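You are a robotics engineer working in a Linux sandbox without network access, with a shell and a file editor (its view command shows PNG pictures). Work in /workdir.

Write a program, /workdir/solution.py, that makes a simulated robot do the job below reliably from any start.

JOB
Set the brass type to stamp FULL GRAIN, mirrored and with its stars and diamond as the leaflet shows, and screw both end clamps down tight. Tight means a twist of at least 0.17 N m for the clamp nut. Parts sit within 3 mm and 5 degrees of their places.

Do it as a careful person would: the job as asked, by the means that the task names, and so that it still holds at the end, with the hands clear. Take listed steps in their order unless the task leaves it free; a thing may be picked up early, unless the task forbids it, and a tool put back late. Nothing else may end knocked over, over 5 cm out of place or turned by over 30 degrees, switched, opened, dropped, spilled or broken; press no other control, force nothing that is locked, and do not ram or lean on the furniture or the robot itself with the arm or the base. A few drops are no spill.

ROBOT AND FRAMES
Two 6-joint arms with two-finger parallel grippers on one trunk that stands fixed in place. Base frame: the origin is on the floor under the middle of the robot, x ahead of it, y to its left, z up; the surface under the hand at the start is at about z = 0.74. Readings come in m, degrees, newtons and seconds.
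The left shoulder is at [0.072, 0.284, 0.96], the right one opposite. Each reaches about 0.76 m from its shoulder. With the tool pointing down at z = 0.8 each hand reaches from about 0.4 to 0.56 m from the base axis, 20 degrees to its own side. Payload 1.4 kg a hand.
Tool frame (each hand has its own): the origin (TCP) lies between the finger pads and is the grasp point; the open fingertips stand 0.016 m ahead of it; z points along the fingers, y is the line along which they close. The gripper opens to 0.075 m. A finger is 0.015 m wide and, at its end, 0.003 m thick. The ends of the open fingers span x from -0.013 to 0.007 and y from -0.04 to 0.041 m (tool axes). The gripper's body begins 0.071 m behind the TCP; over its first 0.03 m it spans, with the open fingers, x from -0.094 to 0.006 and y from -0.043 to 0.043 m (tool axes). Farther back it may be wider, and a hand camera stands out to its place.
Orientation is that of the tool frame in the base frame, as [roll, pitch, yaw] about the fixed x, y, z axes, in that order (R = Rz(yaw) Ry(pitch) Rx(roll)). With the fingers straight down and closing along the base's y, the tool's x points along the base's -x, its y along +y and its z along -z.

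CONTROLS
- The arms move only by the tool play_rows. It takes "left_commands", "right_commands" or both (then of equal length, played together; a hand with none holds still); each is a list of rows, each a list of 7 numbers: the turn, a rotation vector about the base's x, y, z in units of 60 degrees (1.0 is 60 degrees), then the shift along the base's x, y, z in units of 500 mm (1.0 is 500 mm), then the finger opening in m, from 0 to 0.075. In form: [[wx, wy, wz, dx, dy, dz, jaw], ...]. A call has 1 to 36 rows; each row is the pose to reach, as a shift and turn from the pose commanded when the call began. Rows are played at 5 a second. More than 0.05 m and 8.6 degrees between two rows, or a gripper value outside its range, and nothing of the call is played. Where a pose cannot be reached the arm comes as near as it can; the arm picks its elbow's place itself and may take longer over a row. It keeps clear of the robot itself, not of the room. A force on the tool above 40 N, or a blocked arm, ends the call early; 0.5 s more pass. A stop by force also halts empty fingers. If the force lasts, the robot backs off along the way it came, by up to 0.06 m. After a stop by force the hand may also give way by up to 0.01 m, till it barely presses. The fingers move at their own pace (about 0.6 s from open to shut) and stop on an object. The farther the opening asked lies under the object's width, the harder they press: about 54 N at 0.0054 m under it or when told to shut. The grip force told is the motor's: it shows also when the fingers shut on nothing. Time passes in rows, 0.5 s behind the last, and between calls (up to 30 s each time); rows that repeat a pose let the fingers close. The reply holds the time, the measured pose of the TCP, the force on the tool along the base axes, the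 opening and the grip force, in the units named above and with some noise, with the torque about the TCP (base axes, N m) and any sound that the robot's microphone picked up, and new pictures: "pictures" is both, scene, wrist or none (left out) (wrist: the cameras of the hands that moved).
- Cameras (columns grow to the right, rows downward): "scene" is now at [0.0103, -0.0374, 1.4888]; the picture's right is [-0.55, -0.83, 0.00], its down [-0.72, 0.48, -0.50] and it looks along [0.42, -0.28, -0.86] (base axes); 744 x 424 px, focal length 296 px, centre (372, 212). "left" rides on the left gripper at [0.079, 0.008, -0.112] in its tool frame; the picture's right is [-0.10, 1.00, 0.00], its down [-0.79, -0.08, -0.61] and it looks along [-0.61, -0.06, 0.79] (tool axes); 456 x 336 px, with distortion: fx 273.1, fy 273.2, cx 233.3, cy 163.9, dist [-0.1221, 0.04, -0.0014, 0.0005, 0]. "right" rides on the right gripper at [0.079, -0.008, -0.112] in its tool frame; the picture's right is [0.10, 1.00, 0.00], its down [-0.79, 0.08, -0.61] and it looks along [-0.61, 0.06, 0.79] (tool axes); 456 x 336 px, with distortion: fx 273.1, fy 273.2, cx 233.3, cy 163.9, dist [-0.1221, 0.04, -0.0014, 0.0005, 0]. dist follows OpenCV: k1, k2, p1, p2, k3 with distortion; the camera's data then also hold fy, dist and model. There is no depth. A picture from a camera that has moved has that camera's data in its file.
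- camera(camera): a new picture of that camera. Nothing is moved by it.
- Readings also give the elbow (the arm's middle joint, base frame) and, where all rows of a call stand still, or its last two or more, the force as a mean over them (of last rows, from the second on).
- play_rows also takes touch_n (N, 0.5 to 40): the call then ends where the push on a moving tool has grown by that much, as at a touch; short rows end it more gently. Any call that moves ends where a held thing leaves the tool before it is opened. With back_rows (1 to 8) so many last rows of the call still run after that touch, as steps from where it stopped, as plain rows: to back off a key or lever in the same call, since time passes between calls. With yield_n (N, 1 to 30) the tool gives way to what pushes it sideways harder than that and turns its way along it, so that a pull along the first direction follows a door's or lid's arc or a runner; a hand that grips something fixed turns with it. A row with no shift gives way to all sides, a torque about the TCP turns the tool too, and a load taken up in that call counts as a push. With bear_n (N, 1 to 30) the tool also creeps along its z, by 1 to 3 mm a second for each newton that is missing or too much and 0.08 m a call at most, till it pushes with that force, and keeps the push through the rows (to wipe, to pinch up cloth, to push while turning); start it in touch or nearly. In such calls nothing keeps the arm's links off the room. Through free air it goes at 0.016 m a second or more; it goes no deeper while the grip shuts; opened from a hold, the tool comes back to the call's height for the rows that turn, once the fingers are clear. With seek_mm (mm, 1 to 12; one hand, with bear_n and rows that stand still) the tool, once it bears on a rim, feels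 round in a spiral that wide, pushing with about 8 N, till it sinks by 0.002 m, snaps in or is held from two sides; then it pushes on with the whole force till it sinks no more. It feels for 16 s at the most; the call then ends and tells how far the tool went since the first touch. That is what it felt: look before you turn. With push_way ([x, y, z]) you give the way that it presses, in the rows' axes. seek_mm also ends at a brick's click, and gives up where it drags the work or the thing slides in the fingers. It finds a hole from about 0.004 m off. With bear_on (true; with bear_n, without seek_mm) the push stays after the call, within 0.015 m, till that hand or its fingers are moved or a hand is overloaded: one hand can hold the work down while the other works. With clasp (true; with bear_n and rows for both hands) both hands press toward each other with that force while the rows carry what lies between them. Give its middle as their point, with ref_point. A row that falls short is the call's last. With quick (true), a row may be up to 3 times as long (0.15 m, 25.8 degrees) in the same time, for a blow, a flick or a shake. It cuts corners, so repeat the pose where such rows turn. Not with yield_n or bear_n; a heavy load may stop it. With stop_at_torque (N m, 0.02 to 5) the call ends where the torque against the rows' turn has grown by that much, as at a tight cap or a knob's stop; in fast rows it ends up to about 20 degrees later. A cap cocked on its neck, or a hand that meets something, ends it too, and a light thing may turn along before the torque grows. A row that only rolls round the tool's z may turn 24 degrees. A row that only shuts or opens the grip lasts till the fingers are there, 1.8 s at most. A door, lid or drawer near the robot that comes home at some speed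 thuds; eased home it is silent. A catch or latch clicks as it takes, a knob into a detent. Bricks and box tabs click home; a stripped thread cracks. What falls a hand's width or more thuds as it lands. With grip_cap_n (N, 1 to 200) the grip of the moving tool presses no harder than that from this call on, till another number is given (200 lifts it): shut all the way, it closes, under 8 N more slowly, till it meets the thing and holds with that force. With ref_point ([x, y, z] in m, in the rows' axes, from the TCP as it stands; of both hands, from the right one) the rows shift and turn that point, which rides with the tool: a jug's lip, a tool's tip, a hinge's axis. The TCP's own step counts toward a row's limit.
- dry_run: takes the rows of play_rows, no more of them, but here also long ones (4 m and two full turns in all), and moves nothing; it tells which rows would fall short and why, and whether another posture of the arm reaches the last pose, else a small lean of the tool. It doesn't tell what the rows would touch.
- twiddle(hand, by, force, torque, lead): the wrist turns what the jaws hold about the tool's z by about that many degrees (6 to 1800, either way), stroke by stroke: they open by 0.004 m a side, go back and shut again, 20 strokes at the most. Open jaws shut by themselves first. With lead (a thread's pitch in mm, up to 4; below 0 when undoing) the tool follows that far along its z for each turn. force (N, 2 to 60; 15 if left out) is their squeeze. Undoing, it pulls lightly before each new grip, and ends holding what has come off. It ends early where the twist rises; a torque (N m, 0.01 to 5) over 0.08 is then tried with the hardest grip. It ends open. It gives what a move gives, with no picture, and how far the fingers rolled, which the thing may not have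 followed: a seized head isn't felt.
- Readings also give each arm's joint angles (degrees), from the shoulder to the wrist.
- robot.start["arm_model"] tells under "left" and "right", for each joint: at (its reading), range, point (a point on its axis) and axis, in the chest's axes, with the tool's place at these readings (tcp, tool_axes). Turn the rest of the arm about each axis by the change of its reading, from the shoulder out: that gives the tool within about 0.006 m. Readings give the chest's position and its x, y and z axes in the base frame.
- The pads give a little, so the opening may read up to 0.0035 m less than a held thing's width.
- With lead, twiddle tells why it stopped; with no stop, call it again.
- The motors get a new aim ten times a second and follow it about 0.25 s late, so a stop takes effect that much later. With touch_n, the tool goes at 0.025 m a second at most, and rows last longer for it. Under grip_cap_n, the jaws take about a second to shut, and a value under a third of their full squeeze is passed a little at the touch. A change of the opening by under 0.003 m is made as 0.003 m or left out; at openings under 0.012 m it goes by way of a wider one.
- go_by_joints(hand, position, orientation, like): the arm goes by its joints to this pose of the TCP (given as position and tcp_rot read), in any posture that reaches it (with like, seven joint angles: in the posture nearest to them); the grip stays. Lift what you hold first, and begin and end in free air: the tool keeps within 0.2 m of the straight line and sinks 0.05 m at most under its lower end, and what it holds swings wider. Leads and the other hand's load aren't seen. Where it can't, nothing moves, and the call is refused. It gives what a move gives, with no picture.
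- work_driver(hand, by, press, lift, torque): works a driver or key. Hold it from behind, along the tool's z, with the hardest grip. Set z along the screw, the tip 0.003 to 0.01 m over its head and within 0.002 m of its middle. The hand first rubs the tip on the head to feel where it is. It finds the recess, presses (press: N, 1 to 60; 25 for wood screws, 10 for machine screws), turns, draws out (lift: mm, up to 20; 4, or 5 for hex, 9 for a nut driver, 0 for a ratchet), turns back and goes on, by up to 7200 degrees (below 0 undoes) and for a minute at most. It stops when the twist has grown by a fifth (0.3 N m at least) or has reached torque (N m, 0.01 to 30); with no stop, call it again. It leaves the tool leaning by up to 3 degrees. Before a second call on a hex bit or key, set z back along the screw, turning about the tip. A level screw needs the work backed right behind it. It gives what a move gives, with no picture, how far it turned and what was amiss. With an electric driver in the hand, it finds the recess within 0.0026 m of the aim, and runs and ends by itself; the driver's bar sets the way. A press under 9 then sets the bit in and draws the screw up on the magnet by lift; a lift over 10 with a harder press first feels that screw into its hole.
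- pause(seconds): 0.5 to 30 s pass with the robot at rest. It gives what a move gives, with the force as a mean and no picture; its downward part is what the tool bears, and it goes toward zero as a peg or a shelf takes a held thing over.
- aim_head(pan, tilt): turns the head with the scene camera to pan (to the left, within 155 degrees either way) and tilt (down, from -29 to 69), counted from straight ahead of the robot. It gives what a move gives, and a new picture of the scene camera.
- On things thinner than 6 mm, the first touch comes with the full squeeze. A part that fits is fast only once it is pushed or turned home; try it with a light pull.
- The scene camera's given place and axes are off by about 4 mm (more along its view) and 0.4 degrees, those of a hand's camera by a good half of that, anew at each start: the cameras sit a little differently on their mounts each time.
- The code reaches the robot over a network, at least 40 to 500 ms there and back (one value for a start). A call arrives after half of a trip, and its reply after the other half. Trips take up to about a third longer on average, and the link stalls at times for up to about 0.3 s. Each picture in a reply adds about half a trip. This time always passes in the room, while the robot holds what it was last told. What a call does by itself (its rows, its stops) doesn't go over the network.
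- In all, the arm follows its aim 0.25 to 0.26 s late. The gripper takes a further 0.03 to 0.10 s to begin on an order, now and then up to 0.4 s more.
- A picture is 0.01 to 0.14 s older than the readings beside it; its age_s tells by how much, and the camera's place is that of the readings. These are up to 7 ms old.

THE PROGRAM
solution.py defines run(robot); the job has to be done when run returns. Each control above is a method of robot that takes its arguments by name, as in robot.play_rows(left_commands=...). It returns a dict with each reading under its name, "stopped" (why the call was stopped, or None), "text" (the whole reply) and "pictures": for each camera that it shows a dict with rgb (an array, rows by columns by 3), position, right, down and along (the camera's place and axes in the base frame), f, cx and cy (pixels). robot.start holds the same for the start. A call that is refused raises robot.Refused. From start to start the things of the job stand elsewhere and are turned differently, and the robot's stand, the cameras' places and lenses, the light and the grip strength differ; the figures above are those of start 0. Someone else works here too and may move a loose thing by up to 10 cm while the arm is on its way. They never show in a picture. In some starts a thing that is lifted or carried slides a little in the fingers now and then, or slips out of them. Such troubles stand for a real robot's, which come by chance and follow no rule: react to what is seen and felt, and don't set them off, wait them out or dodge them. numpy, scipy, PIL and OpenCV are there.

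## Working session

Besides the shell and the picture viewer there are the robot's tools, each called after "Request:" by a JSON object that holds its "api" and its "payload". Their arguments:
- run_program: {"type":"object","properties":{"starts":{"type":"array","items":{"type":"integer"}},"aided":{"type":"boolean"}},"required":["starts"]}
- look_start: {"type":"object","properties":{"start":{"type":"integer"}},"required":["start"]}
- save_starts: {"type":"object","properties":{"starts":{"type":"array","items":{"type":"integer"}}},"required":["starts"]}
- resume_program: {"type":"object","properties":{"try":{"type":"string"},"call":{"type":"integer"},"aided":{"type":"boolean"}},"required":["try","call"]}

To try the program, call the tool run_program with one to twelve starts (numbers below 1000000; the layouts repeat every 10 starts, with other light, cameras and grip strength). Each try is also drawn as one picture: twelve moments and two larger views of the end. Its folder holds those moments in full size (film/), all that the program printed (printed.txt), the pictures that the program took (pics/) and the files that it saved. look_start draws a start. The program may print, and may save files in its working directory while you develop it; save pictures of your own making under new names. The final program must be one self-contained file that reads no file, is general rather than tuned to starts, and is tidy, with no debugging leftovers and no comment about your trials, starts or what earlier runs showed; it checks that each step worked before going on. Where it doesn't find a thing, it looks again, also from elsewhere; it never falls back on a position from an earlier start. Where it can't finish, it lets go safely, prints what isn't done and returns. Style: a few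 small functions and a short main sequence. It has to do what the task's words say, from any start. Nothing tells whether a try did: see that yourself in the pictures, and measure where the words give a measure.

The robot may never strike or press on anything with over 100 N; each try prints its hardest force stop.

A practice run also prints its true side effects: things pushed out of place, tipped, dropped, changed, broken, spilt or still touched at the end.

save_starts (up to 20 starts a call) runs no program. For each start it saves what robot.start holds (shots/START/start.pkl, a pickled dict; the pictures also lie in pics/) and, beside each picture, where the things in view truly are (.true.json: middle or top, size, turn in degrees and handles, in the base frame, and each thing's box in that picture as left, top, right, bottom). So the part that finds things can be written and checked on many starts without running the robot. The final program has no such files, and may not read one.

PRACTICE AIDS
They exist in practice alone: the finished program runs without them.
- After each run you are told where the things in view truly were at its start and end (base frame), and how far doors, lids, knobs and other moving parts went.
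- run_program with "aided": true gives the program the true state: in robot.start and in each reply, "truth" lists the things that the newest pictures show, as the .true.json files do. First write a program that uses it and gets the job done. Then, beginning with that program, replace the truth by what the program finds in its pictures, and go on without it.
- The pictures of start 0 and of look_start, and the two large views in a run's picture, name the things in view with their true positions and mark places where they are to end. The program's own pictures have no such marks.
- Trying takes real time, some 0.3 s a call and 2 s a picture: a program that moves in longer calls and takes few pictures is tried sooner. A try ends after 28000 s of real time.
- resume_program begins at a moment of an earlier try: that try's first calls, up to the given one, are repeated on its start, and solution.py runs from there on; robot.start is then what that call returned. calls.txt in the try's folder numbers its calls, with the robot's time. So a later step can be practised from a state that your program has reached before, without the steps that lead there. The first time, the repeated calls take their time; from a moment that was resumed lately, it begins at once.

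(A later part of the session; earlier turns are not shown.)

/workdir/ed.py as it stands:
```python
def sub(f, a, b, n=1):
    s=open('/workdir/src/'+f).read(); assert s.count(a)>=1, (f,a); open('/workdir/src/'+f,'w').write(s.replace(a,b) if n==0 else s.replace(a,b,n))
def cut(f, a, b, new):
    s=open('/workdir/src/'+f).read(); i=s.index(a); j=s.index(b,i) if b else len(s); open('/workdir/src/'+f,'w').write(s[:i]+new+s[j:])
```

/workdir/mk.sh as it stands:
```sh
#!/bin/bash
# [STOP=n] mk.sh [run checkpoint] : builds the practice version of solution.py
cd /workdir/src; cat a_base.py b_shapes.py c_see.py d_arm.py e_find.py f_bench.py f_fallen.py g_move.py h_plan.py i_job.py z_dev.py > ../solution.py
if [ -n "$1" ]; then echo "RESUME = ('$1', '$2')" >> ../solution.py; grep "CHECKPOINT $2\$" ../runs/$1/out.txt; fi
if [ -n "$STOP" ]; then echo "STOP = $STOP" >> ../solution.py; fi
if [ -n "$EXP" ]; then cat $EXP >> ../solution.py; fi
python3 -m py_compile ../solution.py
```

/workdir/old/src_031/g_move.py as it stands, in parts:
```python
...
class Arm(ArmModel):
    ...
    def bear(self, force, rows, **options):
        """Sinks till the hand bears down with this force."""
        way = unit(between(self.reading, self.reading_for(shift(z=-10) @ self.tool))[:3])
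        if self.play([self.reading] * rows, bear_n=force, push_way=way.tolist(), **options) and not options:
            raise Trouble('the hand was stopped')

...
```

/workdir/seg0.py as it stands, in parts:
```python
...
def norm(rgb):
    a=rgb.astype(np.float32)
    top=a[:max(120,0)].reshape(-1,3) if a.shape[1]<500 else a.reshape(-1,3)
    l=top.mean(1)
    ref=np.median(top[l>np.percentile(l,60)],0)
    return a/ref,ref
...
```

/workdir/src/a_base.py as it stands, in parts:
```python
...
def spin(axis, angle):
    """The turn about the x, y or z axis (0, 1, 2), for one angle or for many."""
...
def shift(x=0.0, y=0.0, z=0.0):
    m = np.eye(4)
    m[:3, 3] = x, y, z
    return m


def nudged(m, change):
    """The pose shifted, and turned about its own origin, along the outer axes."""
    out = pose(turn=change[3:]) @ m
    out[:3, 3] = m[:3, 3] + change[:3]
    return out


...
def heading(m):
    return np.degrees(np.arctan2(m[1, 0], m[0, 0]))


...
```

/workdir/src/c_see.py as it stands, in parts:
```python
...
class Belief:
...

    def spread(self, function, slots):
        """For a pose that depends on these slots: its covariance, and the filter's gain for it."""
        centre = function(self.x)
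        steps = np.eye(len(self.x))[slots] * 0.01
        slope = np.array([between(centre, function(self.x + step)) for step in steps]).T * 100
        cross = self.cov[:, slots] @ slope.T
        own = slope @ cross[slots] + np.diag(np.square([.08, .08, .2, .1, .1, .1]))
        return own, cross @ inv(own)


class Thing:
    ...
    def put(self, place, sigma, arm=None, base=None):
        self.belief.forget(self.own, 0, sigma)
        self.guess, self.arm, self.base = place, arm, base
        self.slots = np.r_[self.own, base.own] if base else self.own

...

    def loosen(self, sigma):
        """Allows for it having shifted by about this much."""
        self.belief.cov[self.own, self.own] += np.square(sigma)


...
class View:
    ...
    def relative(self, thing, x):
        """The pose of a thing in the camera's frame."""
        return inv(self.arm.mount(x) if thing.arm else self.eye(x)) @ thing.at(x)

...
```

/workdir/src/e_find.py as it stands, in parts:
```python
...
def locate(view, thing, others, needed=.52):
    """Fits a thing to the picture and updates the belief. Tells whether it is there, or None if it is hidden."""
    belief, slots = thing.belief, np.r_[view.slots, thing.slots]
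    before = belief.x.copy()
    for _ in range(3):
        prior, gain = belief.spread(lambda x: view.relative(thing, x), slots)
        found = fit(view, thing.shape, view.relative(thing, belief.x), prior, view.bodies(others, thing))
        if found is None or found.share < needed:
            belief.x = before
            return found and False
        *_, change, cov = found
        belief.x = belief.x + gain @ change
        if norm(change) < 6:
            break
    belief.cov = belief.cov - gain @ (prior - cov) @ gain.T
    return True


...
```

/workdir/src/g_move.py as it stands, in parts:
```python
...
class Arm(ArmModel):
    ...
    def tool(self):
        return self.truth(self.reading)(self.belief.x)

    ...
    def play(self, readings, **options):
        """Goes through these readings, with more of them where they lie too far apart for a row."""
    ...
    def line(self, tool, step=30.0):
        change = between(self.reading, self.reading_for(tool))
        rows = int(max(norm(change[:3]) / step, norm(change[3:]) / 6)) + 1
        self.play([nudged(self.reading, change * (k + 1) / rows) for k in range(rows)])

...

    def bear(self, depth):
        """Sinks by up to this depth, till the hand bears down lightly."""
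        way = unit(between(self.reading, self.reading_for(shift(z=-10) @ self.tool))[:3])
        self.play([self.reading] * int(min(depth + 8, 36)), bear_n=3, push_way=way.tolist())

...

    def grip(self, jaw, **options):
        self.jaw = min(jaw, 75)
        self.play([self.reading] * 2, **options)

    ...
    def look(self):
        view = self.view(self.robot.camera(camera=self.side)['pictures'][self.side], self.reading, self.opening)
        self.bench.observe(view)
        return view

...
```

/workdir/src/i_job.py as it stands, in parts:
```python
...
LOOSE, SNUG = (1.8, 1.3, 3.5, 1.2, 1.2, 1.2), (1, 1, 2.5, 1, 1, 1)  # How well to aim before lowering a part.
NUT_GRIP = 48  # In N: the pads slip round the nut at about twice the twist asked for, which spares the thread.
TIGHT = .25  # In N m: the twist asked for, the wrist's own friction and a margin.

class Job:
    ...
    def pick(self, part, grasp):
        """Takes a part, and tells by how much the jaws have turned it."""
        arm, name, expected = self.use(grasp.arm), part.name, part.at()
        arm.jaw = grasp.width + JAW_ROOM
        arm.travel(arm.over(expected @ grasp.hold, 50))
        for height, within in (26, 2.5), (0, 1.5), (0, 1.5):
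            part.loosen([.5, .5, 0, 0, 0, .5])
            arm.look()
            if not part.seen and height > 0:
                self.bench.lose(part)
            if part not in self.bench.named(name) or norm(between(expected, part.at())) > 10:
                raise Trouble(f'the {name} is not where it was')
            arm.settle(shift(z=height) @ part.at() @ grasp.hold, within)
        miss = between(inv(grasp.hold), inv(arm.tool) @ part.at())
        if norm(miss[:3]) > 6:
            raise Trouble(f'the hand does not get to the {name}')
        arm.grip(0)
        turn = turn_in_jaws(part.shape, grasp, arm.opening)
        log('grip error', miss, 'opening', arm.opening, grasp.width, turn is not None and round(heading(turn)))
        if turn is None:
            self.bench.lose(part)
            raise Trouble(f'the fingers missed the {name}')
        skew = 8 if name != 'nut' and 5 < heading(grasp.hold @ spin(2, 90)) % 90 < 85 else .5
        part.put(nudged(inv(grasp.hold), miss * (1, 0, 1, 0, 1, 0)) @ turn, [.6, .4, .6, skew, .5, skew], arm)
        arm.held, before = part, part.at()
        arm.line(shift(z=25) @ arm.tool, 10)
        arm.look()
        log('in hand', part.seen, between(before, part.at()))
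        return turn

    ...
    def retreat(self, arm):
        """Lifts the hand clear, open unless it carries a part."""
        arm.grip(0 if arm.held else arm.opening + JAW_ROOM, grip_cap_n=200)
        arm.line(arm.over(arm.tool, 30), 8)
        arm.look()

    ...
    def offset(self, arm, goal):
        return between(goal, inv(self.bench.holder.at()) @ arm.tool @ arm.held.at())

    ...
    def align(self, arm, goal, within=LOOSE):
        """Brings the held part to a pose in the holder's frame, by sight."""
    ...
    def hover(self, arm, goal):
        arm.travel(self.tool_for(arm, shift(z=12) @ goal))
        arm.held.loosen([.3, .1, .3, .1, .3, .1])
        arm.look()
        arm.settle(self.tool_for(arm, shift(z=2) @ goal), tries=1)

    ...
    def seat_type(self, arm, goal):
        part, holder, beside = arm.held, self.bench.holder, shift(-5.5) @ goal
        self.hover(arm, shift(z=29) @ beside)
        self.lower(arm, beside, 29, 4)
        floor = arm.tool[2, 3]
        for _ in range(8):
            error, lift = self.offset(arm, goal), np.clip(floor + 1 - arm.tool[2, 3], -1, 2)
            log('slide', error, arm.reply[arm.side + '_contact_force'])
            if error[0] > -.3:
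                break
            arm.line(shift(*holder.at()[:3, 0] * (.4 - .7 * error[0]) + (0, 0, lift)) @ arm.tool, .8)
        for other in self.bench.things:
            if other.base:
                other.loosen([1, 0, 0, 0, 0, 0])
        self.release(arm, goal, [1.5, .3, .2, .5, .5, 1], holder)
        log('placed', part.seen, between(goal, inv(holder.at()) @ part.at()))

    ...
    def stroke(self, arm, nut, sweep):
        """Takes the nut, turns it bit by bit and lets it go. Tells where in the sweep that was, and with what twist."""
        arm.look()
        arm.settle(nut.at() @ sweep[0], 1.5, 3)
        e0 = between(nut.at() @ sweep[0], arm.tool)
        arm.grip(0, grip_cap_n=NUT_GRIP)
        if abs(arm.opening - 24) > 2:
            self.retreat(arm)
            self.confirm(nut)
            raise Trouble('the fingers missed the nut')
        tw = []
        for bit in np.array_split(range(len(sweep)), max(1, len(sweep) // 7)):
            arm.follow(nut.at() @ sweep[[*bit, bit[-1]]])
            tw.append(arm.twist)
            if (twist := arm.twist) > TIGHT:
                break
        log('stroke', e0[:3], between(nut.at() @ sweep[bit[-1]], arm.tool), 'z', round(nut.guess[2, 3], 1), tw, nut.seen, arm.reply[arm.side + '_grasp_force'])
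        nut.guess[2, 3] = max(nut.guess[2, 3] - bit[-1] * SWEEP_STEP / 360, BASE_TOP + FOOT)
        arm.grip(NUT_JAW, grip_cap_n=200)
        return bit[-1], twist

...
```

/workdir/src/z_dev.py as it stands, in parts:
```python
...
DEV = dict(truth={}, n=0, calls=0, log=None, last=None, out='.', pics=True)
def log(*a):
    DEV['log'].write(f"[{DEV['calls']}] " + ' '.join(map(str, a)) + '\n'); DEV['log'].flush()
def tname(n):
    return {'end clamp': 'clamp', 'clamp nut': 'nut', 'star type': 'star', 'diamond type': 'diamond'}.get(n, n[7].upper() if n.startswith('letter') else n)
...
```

```bash
cd /workdir && cat > /tmp/e.py <<'E'
from ed import *
sub('c_see.py','''    def spread(self, function, slots):
        """For a pose that depends on these slots: its covariance, and the filter's gain for it."""''','''    def spread(self, function, slots, noise):
        """For a pose that depends on these slots: its covariance with some noise, and the filter's gain for it."""''')
sub('c_see.py',"np.square([.08, .08, .2, .1, .1, .1])","np.square(noise)")
sub('e_find.py','''    before = belief.x.copy()
''','''    before = belief.x.copy()
    noise = [.08, .08, 3, 3, 3, .1] if thing.name == 'nut' else [.08, .08, .2, .1, .1, .1]  # Glare blurs a nut's size.
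''')
sub('e_find.py',"view.relative(thing, x), slots)","view.relative(thing, x), slots, noise)")
sub('c_see.py','''    def loosen(self, sigma):
        """Allows for it having shifted by about this much."""
        self.belief.cov[self.own, self.own] += np.square(sigma)
''','''    def loosen(self, changes):
        """Allows for it having moved by about each of these changes, either way."""
        self.belief.cov[np.ix_(self.own, self.own)] += np.transpose(changes) @ changes
''')
sub('i_job.py',"part.loosen([.5, .5, 0, 0, 0, .5])","part.loosen(np.diag([.5, .5, 0, 0, 0, .5]))")
sub('i_job.py',"loosen([.3, .1, .3, .1, .3, .1])","loosen(np.diag([.3, .1, .3, .1, .3, .1]))")
sub('i_job.py',"loosen([1, 0, 0, 0, 0, 0])","loosen([[1, 0, 0, 0, 0, 0]])")
sub('i_job.py','''        skew = 8 if name != 'nut' and 5 < heading(grasp.hold @ spin(2, 90)) % 90 < 85 else .5
        part.put(nudged(inv(grasp.hold), miss * (1, 0, 1, 0, 1, 0)) @ turn, [.6, .4, .6, skew, .5, skew], arm)
''','''        part.put(nudged(inv(grasp.hold), miss * (1, 0, 1, 0, 1, 0)) @ turn, [.6, .4, .6, .5, .5, .5], arm)
        if name != 'nut' and 5 < heading(grasp.hold @ spin(2, 90)) % 90 < 85:
            part.loosen([[0, 0, 0, *10 * grasp.hold[2, :3]]])
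''')
sub('i_job.py',"NUT_GRIP = 48  # In N: the pads slip round the nut at about twice the twist asked for, which spares the thread.\n","")
sub('i_job.py',"arm.grip(0, grip_cap_n=NUT_GRIP)","arm.grip(0)")
sub('i_job.py',", grip_cap_n=200","",0)
sub('g_move.py','''    def grip(self, jaw, **options):
        self.jaw = min(jaw, 75)
        self.play([self.reading] * 2, **options)''','''    def grip(self, jaw):
        self.jaw = min(jaw, 75)
        self.play([self.reading] * 2)''')
sub('g_move.py','''    def bear(self, depth):''','''    def bear(self, depth, **options):''')
sub('g_move.py',"push_way=way.tolist())","push_way=way.tolist(), **options)")
E
python3 /tmp/e.py; cat > src/x_seek.py <<'E'
def tr(name, arm):
    t = min([t for t in DEV['last'] if tname(t['name']) == name], key=lambda t: norm(np.multiply(t['centre'], 1000) - arm.tool[:3, 3]), default=None)
    return t and (t['centre'], t['yaw'], t['tilt'])
_lower = Job.lower
def lower(self, arm, goal, height, entry, within=LOOSE):
    for dx, dy in (2.5, 0), (0, 2.5), (-2, -2), (1.5, -1.5):
        self.align(arm, shift(dx, dy, height + 2) @ goal, within)
        arm.bear(height)
        log('EXP bear', self.offset(arm, goal), arm.reply[arm.side + '_contact_force'])
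        if self.offset(arm, goal)[2] > entry:
            t0 = arm.reply['time']
            try: arm.bear(-6, seek_mm=4)
            except Trouble as e: log('EXP', e)
            arm.look()
            log('EXP seek', self.offset(arm, goal), arm.reply[arm.side + '_contact_force'], round(arm.reply['time'] - t0), tr(arm.held.name, arm), arm.reply['text'].split('tilt')[-1][16:])
        arm.line(shift(z=height + 3 - self.offset(arm, goal)[2]) @ arm.tool, 3)
    _lower(self, arm, goal, height, entry, within)
Job.lower = lower
def tighten(self, nut): pass
Job.tighten = tighten
E
EXP=x_seek.py ./mk.sh 045_start120 12
```

```text
[427] CHECKPOINT 12
```

```bash
cd /workdir && ls && cat mk.sh && cat src/x_seek.py && wc -l src/*.py
```

```text
__pycache__
body.py
cal0.py
cal1.py
cal2.py
cal3.py
dev.py
ds
dump.py
ed.py
geo1.py
geo2.py
gl1.py
gl2.py
glyphs.pkl
hp.pkl
kin.py
lg.sh
lib0.py
mk.sh
mo.sh
mont.py
old
out.txt
ov.sh
pics
replay.py
rp
runs
runs_005_start12.pkl
runs_005_start5.pkl
seg0.py
shots
solution.py
src
start0
t0.py
t1.py
t10.py
t11.py
t12.py
t13.py
t14.py
t15.py
t16.py
t17.py
t18.py
t19.py
t2.py
t20.py
t21.py
t22.py
t23.py
t24.py
t25.py
t26.py
t27.py
t28.py
t29.py
t3.py
t30.py
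t31.py
t32.py
t33.py
t34.py
t35.py
t36.py
t37.py
t38.py
t39.py
t4.py
t40.py
t41.py
t42.py
t43.py
t44.py
t45.py
t46.py
t5.py
t6.py
t7.py
t8.py
t9.py
v
vis0.py
zoom.py
#!/bin/bash
# [STOP=n] mk.sh [run checkpoint] : builds the practice version of solution.py
cd /workdir/src; cat a_base.py b_shapes.py c_see.py d_arm.py e_find.py f_bench.py f_fallen.py g_move.py h_plan.py i_job.py z_dev.py > ../solution.py
if [ -n "$1" ]; then echo "RESUME = ('$1', '$2')" >> ../solution.py; grep "CHECKPOINT $2\$" ../runs/$1/out.txt; fi
if [ -n "$STOP" ]; then echo "STOP = $STOP" >> ../solution.py; fi
if [ -n "$EXP" ]; then cat $EXP >> ../solution.py; fi
python3 -m py_compile ../solution.py
def tr(name, arm):
    t = min([t for t in DEV['last'] if tname(t['name']) == name], key=lambda t: norm(np.multiply(t['centre'], 1000) - arm.tool[:3, 3]), default=None)
    return t and (t['centre'], t['yaw'], t['tilt'])
_lower = Job.lower
def lower(self, arm, goal, height, entry, within=LOOSE):
    for dx, dy in (2.5, 0), (0, 2.5), (-2, -2), (1.5, -1.5):
        self.align(arm, shift(dx, dy, height + 2) @ goal, within)
        arm.bear(height)
        log('EXP bear', self.offset(arm, goal), arm.reply[arm.side + '_contact_force'])
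        if self.offset(arm, goal)[2] > entry:
            t0 = arm.reply['time']
            try: arm.bear(-6, seek_mm=4)
            except Trouble as e: log('EXP', e)
            arm.look()
            log('EXP seek', self.offset(arm, goal), arm.reply[arm.side + '_contact_force'], round(arm.reply['time'] - t0), tr(arm.held.name, arm), arm.reply['text'].split('tilt')[-1][16:])
        arm.line(shift(z=height + 3 - self.offset(arm, goal)[2]) @ arm.tool, 3)
    _lower(self, arm, goal, height, entry, within)
Job.lower = lower
def tighten(self, nut): pass
Job.tighten = tighten
  130 src/a_base.py
  178 src/b_shapes.py
  239 src/c_see.py
   90 src/d_arm.py
   62 src/e_find.py
  181 src/f_bench.py
   73 src/f_fallen.py
  155 src/g_move.py
  153 src/h_plan.py
  362 src/i_job.py
   20 src/x_drop.py
   32 src/x_exp.py
   18 src/x_nut.py
   20 src/x_seek.py
   17 src/x_settle.py
   59 src/x_survey.py
   99 src/z_dev.py
 1888 total
```

Request:
{"api": "resume_program", "payload": {"try": "045_start120", "call": 427, "aided": true}}

```text
start 120: the program ran to its end; ended at 3112 s after 854 calls; force stops 0; side effects: none; picture: runs/046_start120/film.png
truly, at the start (base frame, m): star type middle [0.466, -0.489, 0.752], turned 50.0 degrees; letter f type middle [0.455, -0.358, 0.752], turned -21.0 degrees; letter u type middle [0.447, -0.411, 0.752], turned 26.0 degrees; letter l type middle [0.528, -0.453, 0.752], turned 178.0 degrees; diamond type middle [0.567, -0.426, 0.752], turned 19.0 degrees; letter g type middle [0.512, -0.384, 0.752], turned 122.0 degrees; letter r type middle [0.284, -0.656, 0.752], turned 58.0 degrees; letter a type middle [0.45, -0.192, 0.752], turned -11.0 degrees; letter i type middle [0.541, -0.32, 0.752], turned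 4.0 degrees; letter n type middle [0.305, -0.292, 0.752], turned 91.0 degrees; star type middle [0.391, -0.585, 0.752], turned 142.0 degrees; end clamp middle [0.519, -0.038, 0.757], turned 89.0 degrees; end clamp middle [0.606, -0.112, 0.757], turned 107.0 degrees; clamp nut middle [0.602, -0.238, 0.751], turned 23.0 degrees; clamp nut middle [0.563, -0.283, 0.751], turned 113.0 degrees; letter o type middle [0.25, -0.44, 0.761], turned -135.0 degrees
truly, at the end (base frame, m): star type middle [0.491, -0.245, 0.758], turned 56.0 degrees; letter f type middle [0.383, -0.353, 0.786], turned -135.0 degrees; letter u type middle [0.392, -0.343, 0.786], turned -135.0 degrees; letter l type middle [0.411, -0.324, 0.786], turned -135.0 degrees; letter l type middle [0.402, -0.334, 0.786], turned -135.0 degrees; diamond type middle [0.419, -0.317, 0.786], turned 45.0 degrees; letter g type middle [0.428, -0.308, 0.786], turned -135.0 degrees; letter r type middle [0.438, -0.297, 0.786], turned -135.0 degrees; letter a type middle [0.45, -0.286, 0.786], turned -135.0 degrees; letter i type middle [0.458, -0.278, 0.786], turned 45.0 degrees; letter n type middle [0.466, -0.27, 0.786], turned -135.0 degrees; star type middle [0.374, -0.362, 0.786], turned -135.0 degrees; end clamp middle [0.503, -0.214, 0.775], turned -61.0 degrees; end clamp middle [0.341, -0.381, 0.773], turned -89.0 degrees; clamp nut middle [0.508, -0.227, 0.778], turned 57.0 degrees; clamp nut middle [0.341, -0.394, 0.775], turned -18.0 degrees
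```

```bash
cd /workdir && grep -v CHECKPOINT runs/046_start120/out.txt | cut -c1-330 | head -120
```

```text
[427] PLAN clamp right merit 0.73 width 4 tilt 28 28 [-23.    -7.13  30.02] [  25.   -100.     -0.06    0.02    0.09  134.61]
[430] look right 0.2s 
[434] look right 0.2s 
[437] look right 0.2s 
[438] grip error [-0.51 -0.24  0.85 -0.02  0.11  0.05] opening 5.1000000000000005 4 -3
[440] look right 0.2s clamp*(3.4,3.2,0.7,y-1,t1/1)
[440] in hand True [ 0.58 -0.51  0.08 -0.38  0.15 -1.5 ]
[444] look right 0.8s holder clamp*(3.2,-1.9,-0.9,y-0,t1/1)
[446] set down [-1.03 -1.14 -1.39 -0.35  0.15 -0.09]
[449] look right 0.7s holder
[449] PLAN clamp right merit 0.13 width 22 tilt 4 4 [-17.79   0.    37.18] final
[452] look right 0.5s holder
[454] look right 0.4s holder
[457] look right 0.3s holder
[458] grip error [-0.26 -0.11  0.81  0.03 -0.07  0.12] opening 20.9 22 0
[460] look right 0.4s holder clamp*(2.9,0.3,-0.4,y1,t0/0)
[460] in hand True [-0.08  0.08  0.13 -0.    0.12 -0.22]
[464] look right 0.4s holder
[466] look right 0.4s holder
[466] align [-2.3   1.9   3.59  0.12  0.07 -0.55]
[468] look right 0.5s holder
[468] align [-0.13 -0.8   0.17  0.02  0.15 -0.11]
[469] look right 0.5s holder
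[469] align [ 4.39 -0.79 -1.9   0.05  0.13 -0.11]
[471] look right 0.5s holder
[471] align [ 1.35  1.21 -0.66 -0.05 -0.08 -0.01]
[473] look right 0.4s holder
[473] align [ 0.75  0.59  0.46  0.2  -0.17 -0.01]
[474] EXP bear [ 2.8   0.1   9.34  0.01 -0.12  0.08] [-0.9, -0.5, 3.8]
[475]   STOPPED play_rows stopped in row 2 (right hand): it sank and bears again, or is held from two sides; the commanded pose is now the measured one
[475] EXP stopped in row 2 (right hand): it sank and bears again, or is held from two sides; the commanded pose is now the measured one
[476] look right 0.5s holder clamp*?(3.6,-0.1,-2.7,y1,t3/2)
[476] EXP seek [-1.08  0.21 -4.9  -1.31  2.92  0.18] [-1.1, 0.2, 1.3] 14 ([0.351, -0.386, 0.778], -135.0, 2) stopped in row 2 (right hand): it sank and bears again, or is held from two sides; the commanded pose is now the measured one
[478] look right 0.4s holder
[478] align [-0.91 -2.85  0.3  -1.43  2.91  0.11]
[480] look right 0.4s holder
[480] align [ 1.24 -1.14  0.06 -0.3   0.61  0.04]
[482] look right 0.4s holder
[482] align [-0.14  1.5   0.03 -0.04  0.17  0.05]
[484] look right 0.4s holder
[484] align [-0.33  0.43  0.6   0.09  0.07  0.11]
[485] EXP bear [-0.66  1.39  7.84 -0.33  0.21  0.05] [-1.9, -0.5, 3.9]
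[487] look right 1.3s holder clamp*?(3.2,-0.7,-6.3,y0,t2/9)
[487] EXP seek [ 2.94  8.79  3.45 -1.75  1.09  0.02] [-0.6, 1.6, 2.5] 17 ([0.355, -0.394, 0.79], -135.0, 9) 
[489] look right 1.3s holder clamp*?(3.2,-1.0,-5.7,y0,t1/10)
[489] align [ 8.21 18.48 -1.5  -0.31  0.59  0.01]
[491] look right 1.1s holder
[491] align [ 2.09  1.01  0.96  0.1  -0.23  0.41]
[493] look right 1.2s holder
[493] align [-0.09  1.73  0.48  0.15 -0.15  0.16]
[495] look right 1.2s holder clamp*?(3.5,-1.4,-6.2,y0,t0/10)
[495] align [-0.23  0.76 -0.    0.18  0.15 -0.01]
[496] EXP bear [-2.22 -1.6   8.33 -0.01 -0.14 -0.06] [-0.3, 0.1, 3.3]
[498] look right 1.3s holder clamp*?(3.5,-0.9,-6.2,y0,t0/12)
[498] EXP seek [ 1.16  4.66  2.54 -0.13 -0.29  0.08] [-1.7, -0.3, 1.8] 17 ([0.353, -0.389, 0.789], -135.0, 12) 
[500] look right 1.1s holder
[500] align [-0.65  5.54 -0.55 -0.2  -0.37  0.06]
[502] look right 1.1s holder
[502] align [ 1.49  1.34 -0.54  0.01 -0.47 -0.16]
[504] look right 1.1s holder
[504] align [-0.27  0.22  0.5  -0.01 -0.09 -0.41]
[505] EXP bear [-0.65 -1.09  2.03 -0.14 -0.2  -0.19] [-0.3, 0.8, 3.9]
[507] look right 1.1s holder
[507] align [ 0.52 -0.94  0.49 -0.12 -0.12 -0.13]
[508] down [-0.85 -1.14  1.5  -0.23 -0.12 -0.08] [1.8, -0.7, 3.3]
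[511] look right 1.7s holder
[511] placed None [-0.  0.  0. -0. -0.  0.]
[511] PLAN clamp right merit 1.06 width 4 tilt 16 16 [-23.    -9.47  26.88] [  25.   -100.     -0.24    0.06    0.02  134.64]
[514] look right 0.3s holder?
[517] look right 0.3s 
[523] look right 0.3s 
[525] grip error [-0.75 -0.43 -0.48  0.07 -0.19  0.01] opening 4.8999999999999995 4 0
[527] look right 0.3s clamp*(3.4,0.9,-0.2,y0,t1/0)
[527] in hand True [ 0.48 -0.69  0.72 -0.34  0.05 -0.13]
[531] look right 0.6s holder clamp*(1.9,-2.5,-1.2,y1,t0/0)
[533] set down [ 1.41  0.41 -1.33 -0.11 -0.06 -0.07]
[536] look right 0.6s holder
[536] PLAN clamp right merit 0.52 width 22 tilt 0 0 [-17.   0.  39.] final
[539] look right 0.5s holder clamp?(3.9,-1.9,-18.7,y0,t0/17)
[541] look right 0.5s holder clamp?(3.9,-1.9,-18.7,y0,t0/17)
[544] look right 0.5s holder clamp?(3.9,-1.9,-18.7,y0,t0/17)
[545] grip error [-0.73 -0.17  0.59  0.04  0.01  0.15] opening 20.9 22 0
[547] look right 0.5s holder clamp?(3.9,-1.9,-18.7,y0,t0/17) clamp*(2.0,-0.7,0.1,y1,t0/0)
[547] in hand True [-0.12  0.09  0.18 -0.12  0.3  -0.05]
[551] look right 0.5s holder clamp*(2.7,0.1,-0.4,y0,t0/0)
[553] look right 0.5s holder clamp*(2.2,0.9,-1.1,y1,t0/0)
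[553] align [-0.23 -0.44  1.3   0.04  0.    0.29]
[554] look right 0.5s holder clamp*(2.3,0.9,-1.2,y1,t0/0)
[554] align [-9.8  -0.45 -0.83  0.02  0.06  0.27]
[556] look right 0.5s holder clamp*(2.8,0.8,-0.5,y0,t0/0)
[556] align [-2.31 -0.81 -2.18 -0.02  0.04 -0.09]
[558] look right 0.6s holder clamp*(3.3,0.1,-0.9,y0,t0/0)
[558] align [-2.27  0.04 -1.53  0.06  0.27  0.01]
[560] look right 0.5s holder clamp*(2.6,0.3,-0.2,y0,t1/0)
[560] align [-2.    0.89  0.19  0.14  0.61  0.08]
[562] look right 0.5s holder clamp*(2.6,0.6,-1.4,y0,t1/0)
[562] align [-2.16  0.65  1.94  0.17  0.56  0.06]
[564] look right 0.5s holder clamp*(2.5,0.8,-1.1,y0,t0/0)
[564] align [-2.19  0.46  0.28  0.01  0.16 -0.13]
[566] look right 0.5s holder clamp*(3.2,-0.1,-1.3,y0,t0/0)
[566] align [-2.09  0.08  0.04  0.    0.38 -0.08]
[568] look right 0.5s holder clamp*(2.6,0.4,-0.6,y0,t0/0)
[568] align [-2.03 -0.59 -1.24  0.11  0.37  0.06]
[570] look right 0.5s holder clamp*(3.1,1.0,-1.1,y1,t0/0)
[570] align [-2.08  0.09  0.27  0.14  0.36  0.18]
[572] look right 0.6s holder clamp*(3.1,0.9,-0.5,y0,t0/0)
[572] align [-1.99  0.06 -1.2  -0.03  0.15  0.05]
[574] look right 0.5s holder clamp*(2.4,0.5,-1.3,y0,t0/0)
[574] align [-1.98 -0.83  0.04  0.05  0.34 -0.01]
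[575] TROUBLE the clamp cannot be brought over its place
[578] look right 0.5s holder clamp*(2.3,0.5,-1.2,y1,t2/2)
[582] look right 0.5s holder clamp?(4.8,-1.0,-18.7,y0,t0/17) clamp*(3.0,-0.6,0.0,y1,t0/1)
[584] set down [ 0.79 -0.29 -0.56  0.04 -0.13 -0.16]
[587] look right 0.5s holder clamp?(4.8,-1.0,-18.7,y0,t0/17)
[587] PLAN clamp right merit 0.52 width 22 tilt 0 0 [-17.   0.  39.] final
[589] look right 0.5s holder clamp?(4.8,-1.0,-18.7,y0,t0/17)
[592] look right 0.5s holder clamp?(4.8,-1.0,-18.7,y0,t0/17)
[594] look right 0.5s holder clamp?(4.8,-1.0,-18.7,y0,t0/17)
[595] grip error [ 1.01  0.49  0.69  0.06  0.03 -0.02] opening 20.9 22 0
[597] look right 0.5s holder clamp?(4.8,-1.0,-18.7,y0,t0/17) clamp*(2.1,-0.2,-0.4,y0,t0/0)
```

```bash
cd /workdir && cat src/i_job.py
```

```text
# ---------------------------------------------------------------- the job

LOOSE, SNUG = (1.8, 1.3, 3.5, 1.2, 1.2, 1.2), (1, 1, 2.5, 1, 1, 1)  # How well to aim before lowering a part.
TIGHT = .25  # In N m: the twist asked for, the wrist's own friction and a margin.


class Job:
    def __init__(self, robot):
        self.robot, self.bench, self.able, self.placed = robot, Bench(), [], []
        self.arms = [Arm(robot, self.bench, side) for side in ('right', 'left')]

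    def use(self, arm):
        for other in self.arms:
            if other is not arm:
                other.park()
        return arm

    def prepare(self):
        for arm in self.arms:
            arm.measure_mount(self.robot.start['pictures'][arm.side])
        self.survey()
        self.calibrate_arms()

    def calibrate_arms(self):
        self.able = [arm for arm in self.arms[::-1] if self.calibrate(arm)][::-1]
        if not self.able:
            raise Trouble('no hand camera makes out the holder')

    def calibrate(self, arm):
        """Looks at the whole holder from postures that differ as much as they can, till three looks agree."""
        holder, postures, agreed, arm.calibrated = self.bench.holder, [], 0, False
        for distance in 310, 270, 240, 330, 290, 250, 310, 270, 240:
            tools = np.array([tool for _, tool in arm.vantages((holder.at() @ shift(z=WALL_TOP))[:3, 3], [distance], [0], (-.2, -.3))])
            if not len(tools):
                continue
            corners = apply(inv(tools @ arm.nominal_mount) @ holder.at(), holder.shape.at[::10])
            side, row = abs(corners[..., 0]) / corners[..., 2], corners[..., 1] / corners[..., 2]
            framed = ((side < .75) & (row > -.52) & (row < np.where(side < .2, .2, -.05))).mean(1)
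            q = arm.angles(tools)
            k = np.argmax(300 * framed + np.min([norm(q - old, axis=1) for old in postures] + [100 - np.arange(len(q))], 0))
            postures.append(q[k])
            self.use(arm).travel(tools[k])
            if not agreed:
                arm.forget()
            arm.look()
            agreed = agreed + 1 if holder.seen else 0
            if agreed == 3:
                arm.calibrated = True
                return True

    def inspect(self, spot, face=(0, 0, 1)):
        """Looks at a spot with the camera that gets the best view of it, if one can."""
        options = [(merit - 3 * arm.parked, arm, tool) for arm in self.able
                   for merit, tool in arm.vantages(spot, (170, 210, 260), (-.35, 0, .35), (-.25, -.4), face)[:3]]
        for _, arm, tool in sorted(options, key=lambda option: -option[0]):
            if arm.route(tool) is not None:
                self.use(arm).travel(tool)
                return arm.look()

    def examine(self, view, spot, warm):
        """Looks at a patch from all round, to find out whether a missing part has fallen there, and how."""
        bench, sights = self.bench, [sight(self.bench, view, warm)]
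        for side in range(0, 360, 90):
            if bench.missing() and (view := self.inspect(spot, .75 * (spin(2, side) @ spin(1, 60))[:3, 2])):
                sights.append(sight(bench, view, warm))
        names = [name for name in sorted(bench.missing()) if is_warm(name) == warm]
        if len(sights) > 2 and 0 < len(names) < 3:
            cover, place, name = max(((*fallen_pose(sights, name, spot), name) for name in names), key=lambda found: found[0])
            log('FALLEN', name, cover, place[:3, 3], place[2, :3], heading(place))
            if cover > .65 and far(place[:3, 3], [thing.at()[:3, 3] for thing in bench.named(name)]):
                bench.things.append(Thing(bench.belief, name, place, [2, 2, .1, .05, .05, 3]))

    def park(self):
        for arm in self.arms:
            arm.park()

    def survey(self):
        """Takes in the table with the scene camera, and turns the head if it doesn't find what it needs."""
        self.park()
        for pan in None, -20, 10, -45, 35:
            reply = self.robot.camera(camera='scene') if pan is None else self.robot.aim_head(pan=pan, tilt=55)
            if self.bench.overview(reply['pictures']['scene']):
                return
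        raise Trouble('the holder, the board or the leaflet is not to be seen')

    def search(self):
        """Looks at patches that nothing explains, and then all over the table, till all parts are known."""
        bench = self.bench
        for more in None, self.survey, bench.doubt_everything:
            aimed, examined = [], []
            if more and bench.missing():
                more()
            while bench.missing() and (fresh := [spot for spot in bench.hints if far(spot, aimed)]):
                aimed.append(fresh[0])
                view = self.inspect(fresh[0])
                for point, warm in bench.patches if view else ():
                    if norm(point - fresh[0]) < 45 and warm in map(is_warm, bench.missing()) and far(point, examined):
                        examined.append(point)
                        self.examine(view, point, warm)
        if bench.missing():
            raise Hopeless(f'{", ".join(sorted(bench.missing()))} not found')

    def pick(self, part, grasp):
        """Takes a part, and tells by how much the jaws have turned it."""
        arm, name, expected = self.use(grasp.arm), part.name, part.at()
        arm.jaw = grasp.width + JAW_ROOM
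        arm.travel(arm.over(expected @ grasp.hold, 50))
        for height, within in (26, 2.5), (0, 1.5), (0, 1.5):
            part.loosen(np.diag([.5, .5, 0, 0, 0, .5]))
            arm.look()
            if not part.seen and height > 0:
                self.bench.lose(part)
            if part not in self.bench.named(name) or norm(between(expected, part.at())) > 10:
                raise Trouble(f'the {name} is not where it was')
            arm.settle(shift(z=height) @ part.at() @ grasp.hold, within)
        miss = between(inv(grasp.hold), inv(arm.tool) @ part.at())
        if norm(miss[:3]) > 6:
            raise Trouble(f'the hand does not get to the {name}')
        arm.grip(0)
        turn = turn_in_jaws(part.shape, grasp, arm.opening)
        log('grip error', miss, 'opening', arm.opening, grasp.width, turn is not None and round(heading(turn)))
        if turn is None:
            self.bench.lose(part)
            raise Trouble(f'the fingers missed the {name}')
        part.put(nudged(inv(grasp.hold), miss * (1, 0, 1, 0, 1, 0)) @ turn, [.6, .4, .6, .5, .5, .5], arm)
        if name != 'nut' and 5 < heading(grasp.hold @ spin(2, 90)) % 90 < 85:
            part.loosen([[0, 0, 0, *10 * grasp.hold[2, :3]]])
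        arm.held, before = part, part.at()
        arm.line(shift(z=25) @ arm.tool, 10)
        arm.look()
        log('in hand', part.seen, between(before, part.at()))
        return turn

    def release(self, arm, place, sigma, base=None):
        part, arm.held = arm.held, None
        if tilt(place) > UPRIGHT:
            self.bench.lose(part)
        part.put(place, sigma, base=base)
        self.retreat(arm)

    def retreat(self, arm):
        """Lifts the hand clear, open unless it carries a part."""
        arm.grip(0 if arm.held else arm.opening + JAW_ROOM)
        arm.line(arm.over(arm.tool, 30), 8)
        arm.look()

    def set_down(self, arm, place):
        part = arm.held
        arm.travel(shift(z=30) @ place @ inv(part.at()))
        arm.look()
        arm.line(shift(z=8) @ place @ inv(part.at()), 8)
        arm.bear(6)
        log('set down', between(place, arm.tool @ part.at()))
        if between(place, arm.tool @ part.at())[2] > 8:
            raise Trouble(f'the {part.name} does not get down to the table')
        self.release(arm, place, [3, 3, .1, .05, .05, 2 * (part.name != 'nut')])

    def offset(self, arm, goal):
        return between(goal, inv(self.bench.holder.at()) @ arm.tool @ arm.held.at())

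    def tool_for(self, arm, goal):
        return self.bench.holder.at() @ goal @ inv(arm.held.at())

    def align(self, arm, goal, within=LOOSE):
        """Brings the held part to a pose in the holder's frame, by sight."""
        for leniency in np.maximum(1, np.linspace(-.2, 1.8, 11)):
            arm.look()
            error = self.offset(arm, goal)
            log('align', error)
            if self.bench.holder.seen and (abs(error) / leniency < within).all():
                return
            arm.settle(self.tool_for(arm, goal), .3, 1)
        raise Trouble(f'the {arm.held.name} cannot be brought over its place')

    def lower(self, arm, goal, height, entry, within=LOOSE):
        """Lowers the held part from a height over its goal till it bears; again if it stays on the entry."""
        aim = shift(z=height) @ goal
        for _ in range(4):
            self.align(arm, aim, within)
            arm.bear(height)
            log('down', self.offset(arm, goal), arm.reply[arm.side + '_contact_force'])
            if self.offset(arm, goal)[2] < entry:
                return
            arm.look()
            aim = shift(*-.7 * self.offset(arm, goal)[:2]) @ aim
            arm.line(self.tool_for(arm, shift(z=height - self.offset(arm, goal)[2]) @ inv(self.bench.holder.at()) @ arm.tool @ arm.held.at()), 5)
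        raise Trouble(f'the {arm.held.name} does not go down into its place')

    def hover(self, arm, goal):
        arm.travel(self.tool_for(arm, shift(z=12) @ goal))
        arm.held.loosen(np.diag([.3, .1, .3, .1, .3, .1]))
        arm.look()
        arm.settle(self.tool_for(arm, shift(z=2) @ goal), tries=1)

    def confirm(self, part):
        """Makes sure that a part is to be seen where it was put."""
        for lean in 0, 30, -30:
            if not part.seen:
                self.inspect(apply(part.at(), part.shape.middle), (self.bench.holder.at() @ spin(0, lean))[:3, 2])
        if not part.seen:
            self.bench.lose(part)
            raise Trouble(f'the {part.name} is not in its place')

    def seat_type(self, arm, goal):
        part, holder, beside = arm.held, self.bench.holder, shift(-5.5) @ goal
        self.hover(arm, shift(z=29) @ beside)
        self.lower(arm, beside, 29, 4)
        floor = arm.tool[2, 3]
        for _ in range(8):
            error, lift = self.offset(arm, goal), np.clip(floor + 1 - arm.tool[2, 3], -1, 2)
            log('slide', error, arm.reply[arm.side + '_contact_force'])
            if error[0] > -.3:
                break
            arm.line(shift(*holder.at()[:3, 0] * (.4 - .7 * error[0]) + (0, 0, lift)) @ arm.tool, .8)
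        for other in self.bench.things:
            if other.base:
                other.loosen([[1, 0, 0, 0, 0, 0]])
        self.release(arm, goal, [1.5, .3, .2, .5, .5, 1], holder)
        log('placed', part.seen, between(goal, inv(holder.at()) @ part.at()))

    def seat_clamp(self, arm, goal):
        """Pushes the row together with the clamp, lowers that over its stud and lets it slide home."""
        part, holder, height = arm.held, self.bench.holder, STUD_TOP - BASE_TOP - SLIDE + 6
        self.hover(arm, shift(z=height) @ goal @ shift(7))
        self.align(arm, shift(z=height) @ goal @ shift(7))
        self.lower(arm, goal, height, height - 9, SNUG)
        self.release(arm, shift(z=-SLIDE) @ goal, [.3, .3, 1, 3, 1, 1], holder)
        log('placed', part.seen, between(shift(z=-SLIDE) @ goal, inv(holder.at()) @ part.at()))

    def seat_nut(self, arm, goal):
        start = shift(z=THREAD_TOP - BASE_TOP - FOOT) @ goal
        self.hover(arm, shift(z=15) @ start)
        self.lower(arm, start, 15, 5, SNUG)
        self.release(arm, start, [.2, .2, .5, .1, .1, 0], self.bench.holder)

    def tighten(self, nut):
        """Turns a nut stroke by stroke, till two strokes in a row end with the full twist."""
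        arm, sweep = longest_sweep(self.bench, self.able, nut)
        log('sweep', arm.side, len(sweep), nut.seen)
        arm.jaw, tight = NUT_JAW, 0
        self.use(arm).travel(arm.over(nut.at() @ sweep[0], 30))
        arm.look()
        arm.settle(shift(z=16) @ nut.at() @ sweep[0], 1.5)
        for _ in range(9 * 360 // SWEEP_STEP // len(sweep) + 3):
            end, twist = self.stroke(arm, nut, sweep)
            tight = tight + 1 if twist > TIGHT else 0
            if tight == 2:
                log('TIGHT', twist, nut.guess[2, 3])
                return self.retreat(arm)
            arm.follow(nut.at() @ sweep[end::-2])
        raise Hopeless('the nut does not get tight')

    def stroke(self, arm, nut, sweep):
        """Takes the nut, turns it bit by bit and lets it go. Tells where in the sweep that was, and with what twist."""
        arm.look()
        arm.settle(nut.at() @ sweep[0], 1.5, 3)
        e0 = between(nut.at() @ sweep[0], arm.tool)
        arm.grip(0)
        if abs(arm.opening - 24) > 2:
            self.retreat(arm)
            self.confirm(nut)
            raise Trouble('the fingers missed the nut')
        tw = []
        for bit in np.array_split(range(len(sweep)), max(1, len(sweep) // 7)):
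            arm.follow(nut.at() @ sweep[[*bit, bit[-1]]])
            tw.append(arm.twist)
            if (twist := arm.twist) > TIGHT:
                break
        log('stroke', e0[:3], between(nut.at() @ sweep[bit[-1]], arm.tool), 'z', round(nut.guess[2, 3], 1), tw, nut.seen, arm.reply[arm.side + '_grasp_force'])
        nut.guess[2, 3] = max(nut.guess[2, 3] - bit[-1] * SWEEP_STEP / 360, BASE_TOP + FOOT)
        arm.grip(NUT_JAW)
        return bit[-1], twist

    def recover(self):
        """Gets both hands empty and clear of the table."""
        for arm in self.arms:
            if not arm.parked:
                self.retreat(arm)
            if arm.held:
                self.set_down(arm, spare_place(self.bench, arm))

    def attempt(self, action, *arguments):
        """Does a step, and begins it anew after a mishap; after several, the arms are measured anew."""
        for again in range(9):
            try:
                if again:
                    self.recover()
                if again in (4, 7) and self.bench.holder:
                    self.calibrate_arms()
                return action(*arguments)
            except (Trouble, self.robot.Refused) as trouble:
                log('TROUBLE', trouble)
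                reason = trouble
        raise Hopeless(reason)

    def fetch(self, name, goal):
        """Gets a part into a hand, held so that it can go to its goal."""
        bench, square = self.bench, PITCHES == 0 if name == 'nut' else YAWS % 180 == 0
        for _ in range(6):
            self.search()
            part = max((part for part in bench.named(name) if not part.base), key=lambda part: tilt(part.at()) > UPRIGHT)
            holder = bench.holder.at()
            goals = [holder @ goal @ spin(2, turn) for turn in range(0, 360, PERIOD[name])]
            move = plan_righting(bench, self.able, part) if tilt(part.at()) > UPRIGHT else plan(bench, self.able, part, goals, square, 41 * (name == 'clamp'))
            if not move:
                bench.lose(part)
                raise Trouble(f'no hand can move the {name}')
            grasp, place, final = move
            log('PLAN', name, grasp.arm.side, f'merit {grasp.merit:.2f} width {grasp.width}', 'tilt', round(tilt(part.at() @ grasp.hold @ DOWN)), round(tilt(place @ grasp.hold @ DOWN)), grasp.hold[:3, 3], 'final' if final else six(inv(holder) @ place))
            turn = self.pick(part, grasp)
            if final:
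                return grasp.arm, inv(holder) @ place
            self.set_down(grasp.arm, place @ turn if tilt(place) < UPRIGHT else place)
        raise Trouble(f'the {name} cannot be held the right way')

    def seated(self, name, goal):
        place = self.bench.holder.at() @ goal
        return [part for part in self.bench.named(name) if part.base and norm((part.at() - place)[:2, 3]) < 6.5]

    def fit_part(self, name, goal):
        if not self.seated(name, goal):
            {'clamp': self.seat_clamp, 'nut': self.seat_nut}.get(name, self.seat_type)(*self.fetch(name, goal))
        for part in self.seated(name, goal):
            if name in TYPES:
                self.confirm(part)
            elif name == 'nut':
                self.tighten(part)


def steps():
    """The parts in their order, with their places in the holder's frame."""
    edge = sum(TYPES[name][0] for name in TEXT) / 2
    for name in TEXT:
        yield name, shift(edge - TYPES[name][0] / 2, 0, FLOOR)
        edge -= TYPES[name][0]
    for end in 0, 180:
        yield 'clamp', spin(2, end) @ shift(STUD - HOLE, 0, BASE_TOP + SLIDE)
    for end in 0, 180:
        yield 'nut', spin(2, end) @ shift(STUD, 0, BASE_TOP + FOOT)


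def run(robot):
    job, todo = Job(robot), list(steps())
    try:
        if not restore(job):
            job.attempt(job.prepare)
        del todo[:len(job.placed)]
        while todo:
            checkpoint(job)
            job.attempt(job.fit_part, *todo[0])
            job.placed.append(todo[0][0])
            del todo[0]
        log('FINISHED')
    except Hopeless as reason:
        log('HOPELESS', reason)
        print(f'Not set in the holder: {", ".join(name for name, _ in todo)}; {reason}.')
    try:
        job.attempt(job.recover)
        job.attempt(job.park)
    except Hopeless as reason:
        print(f'The hands are not parked: {reason}.')
```

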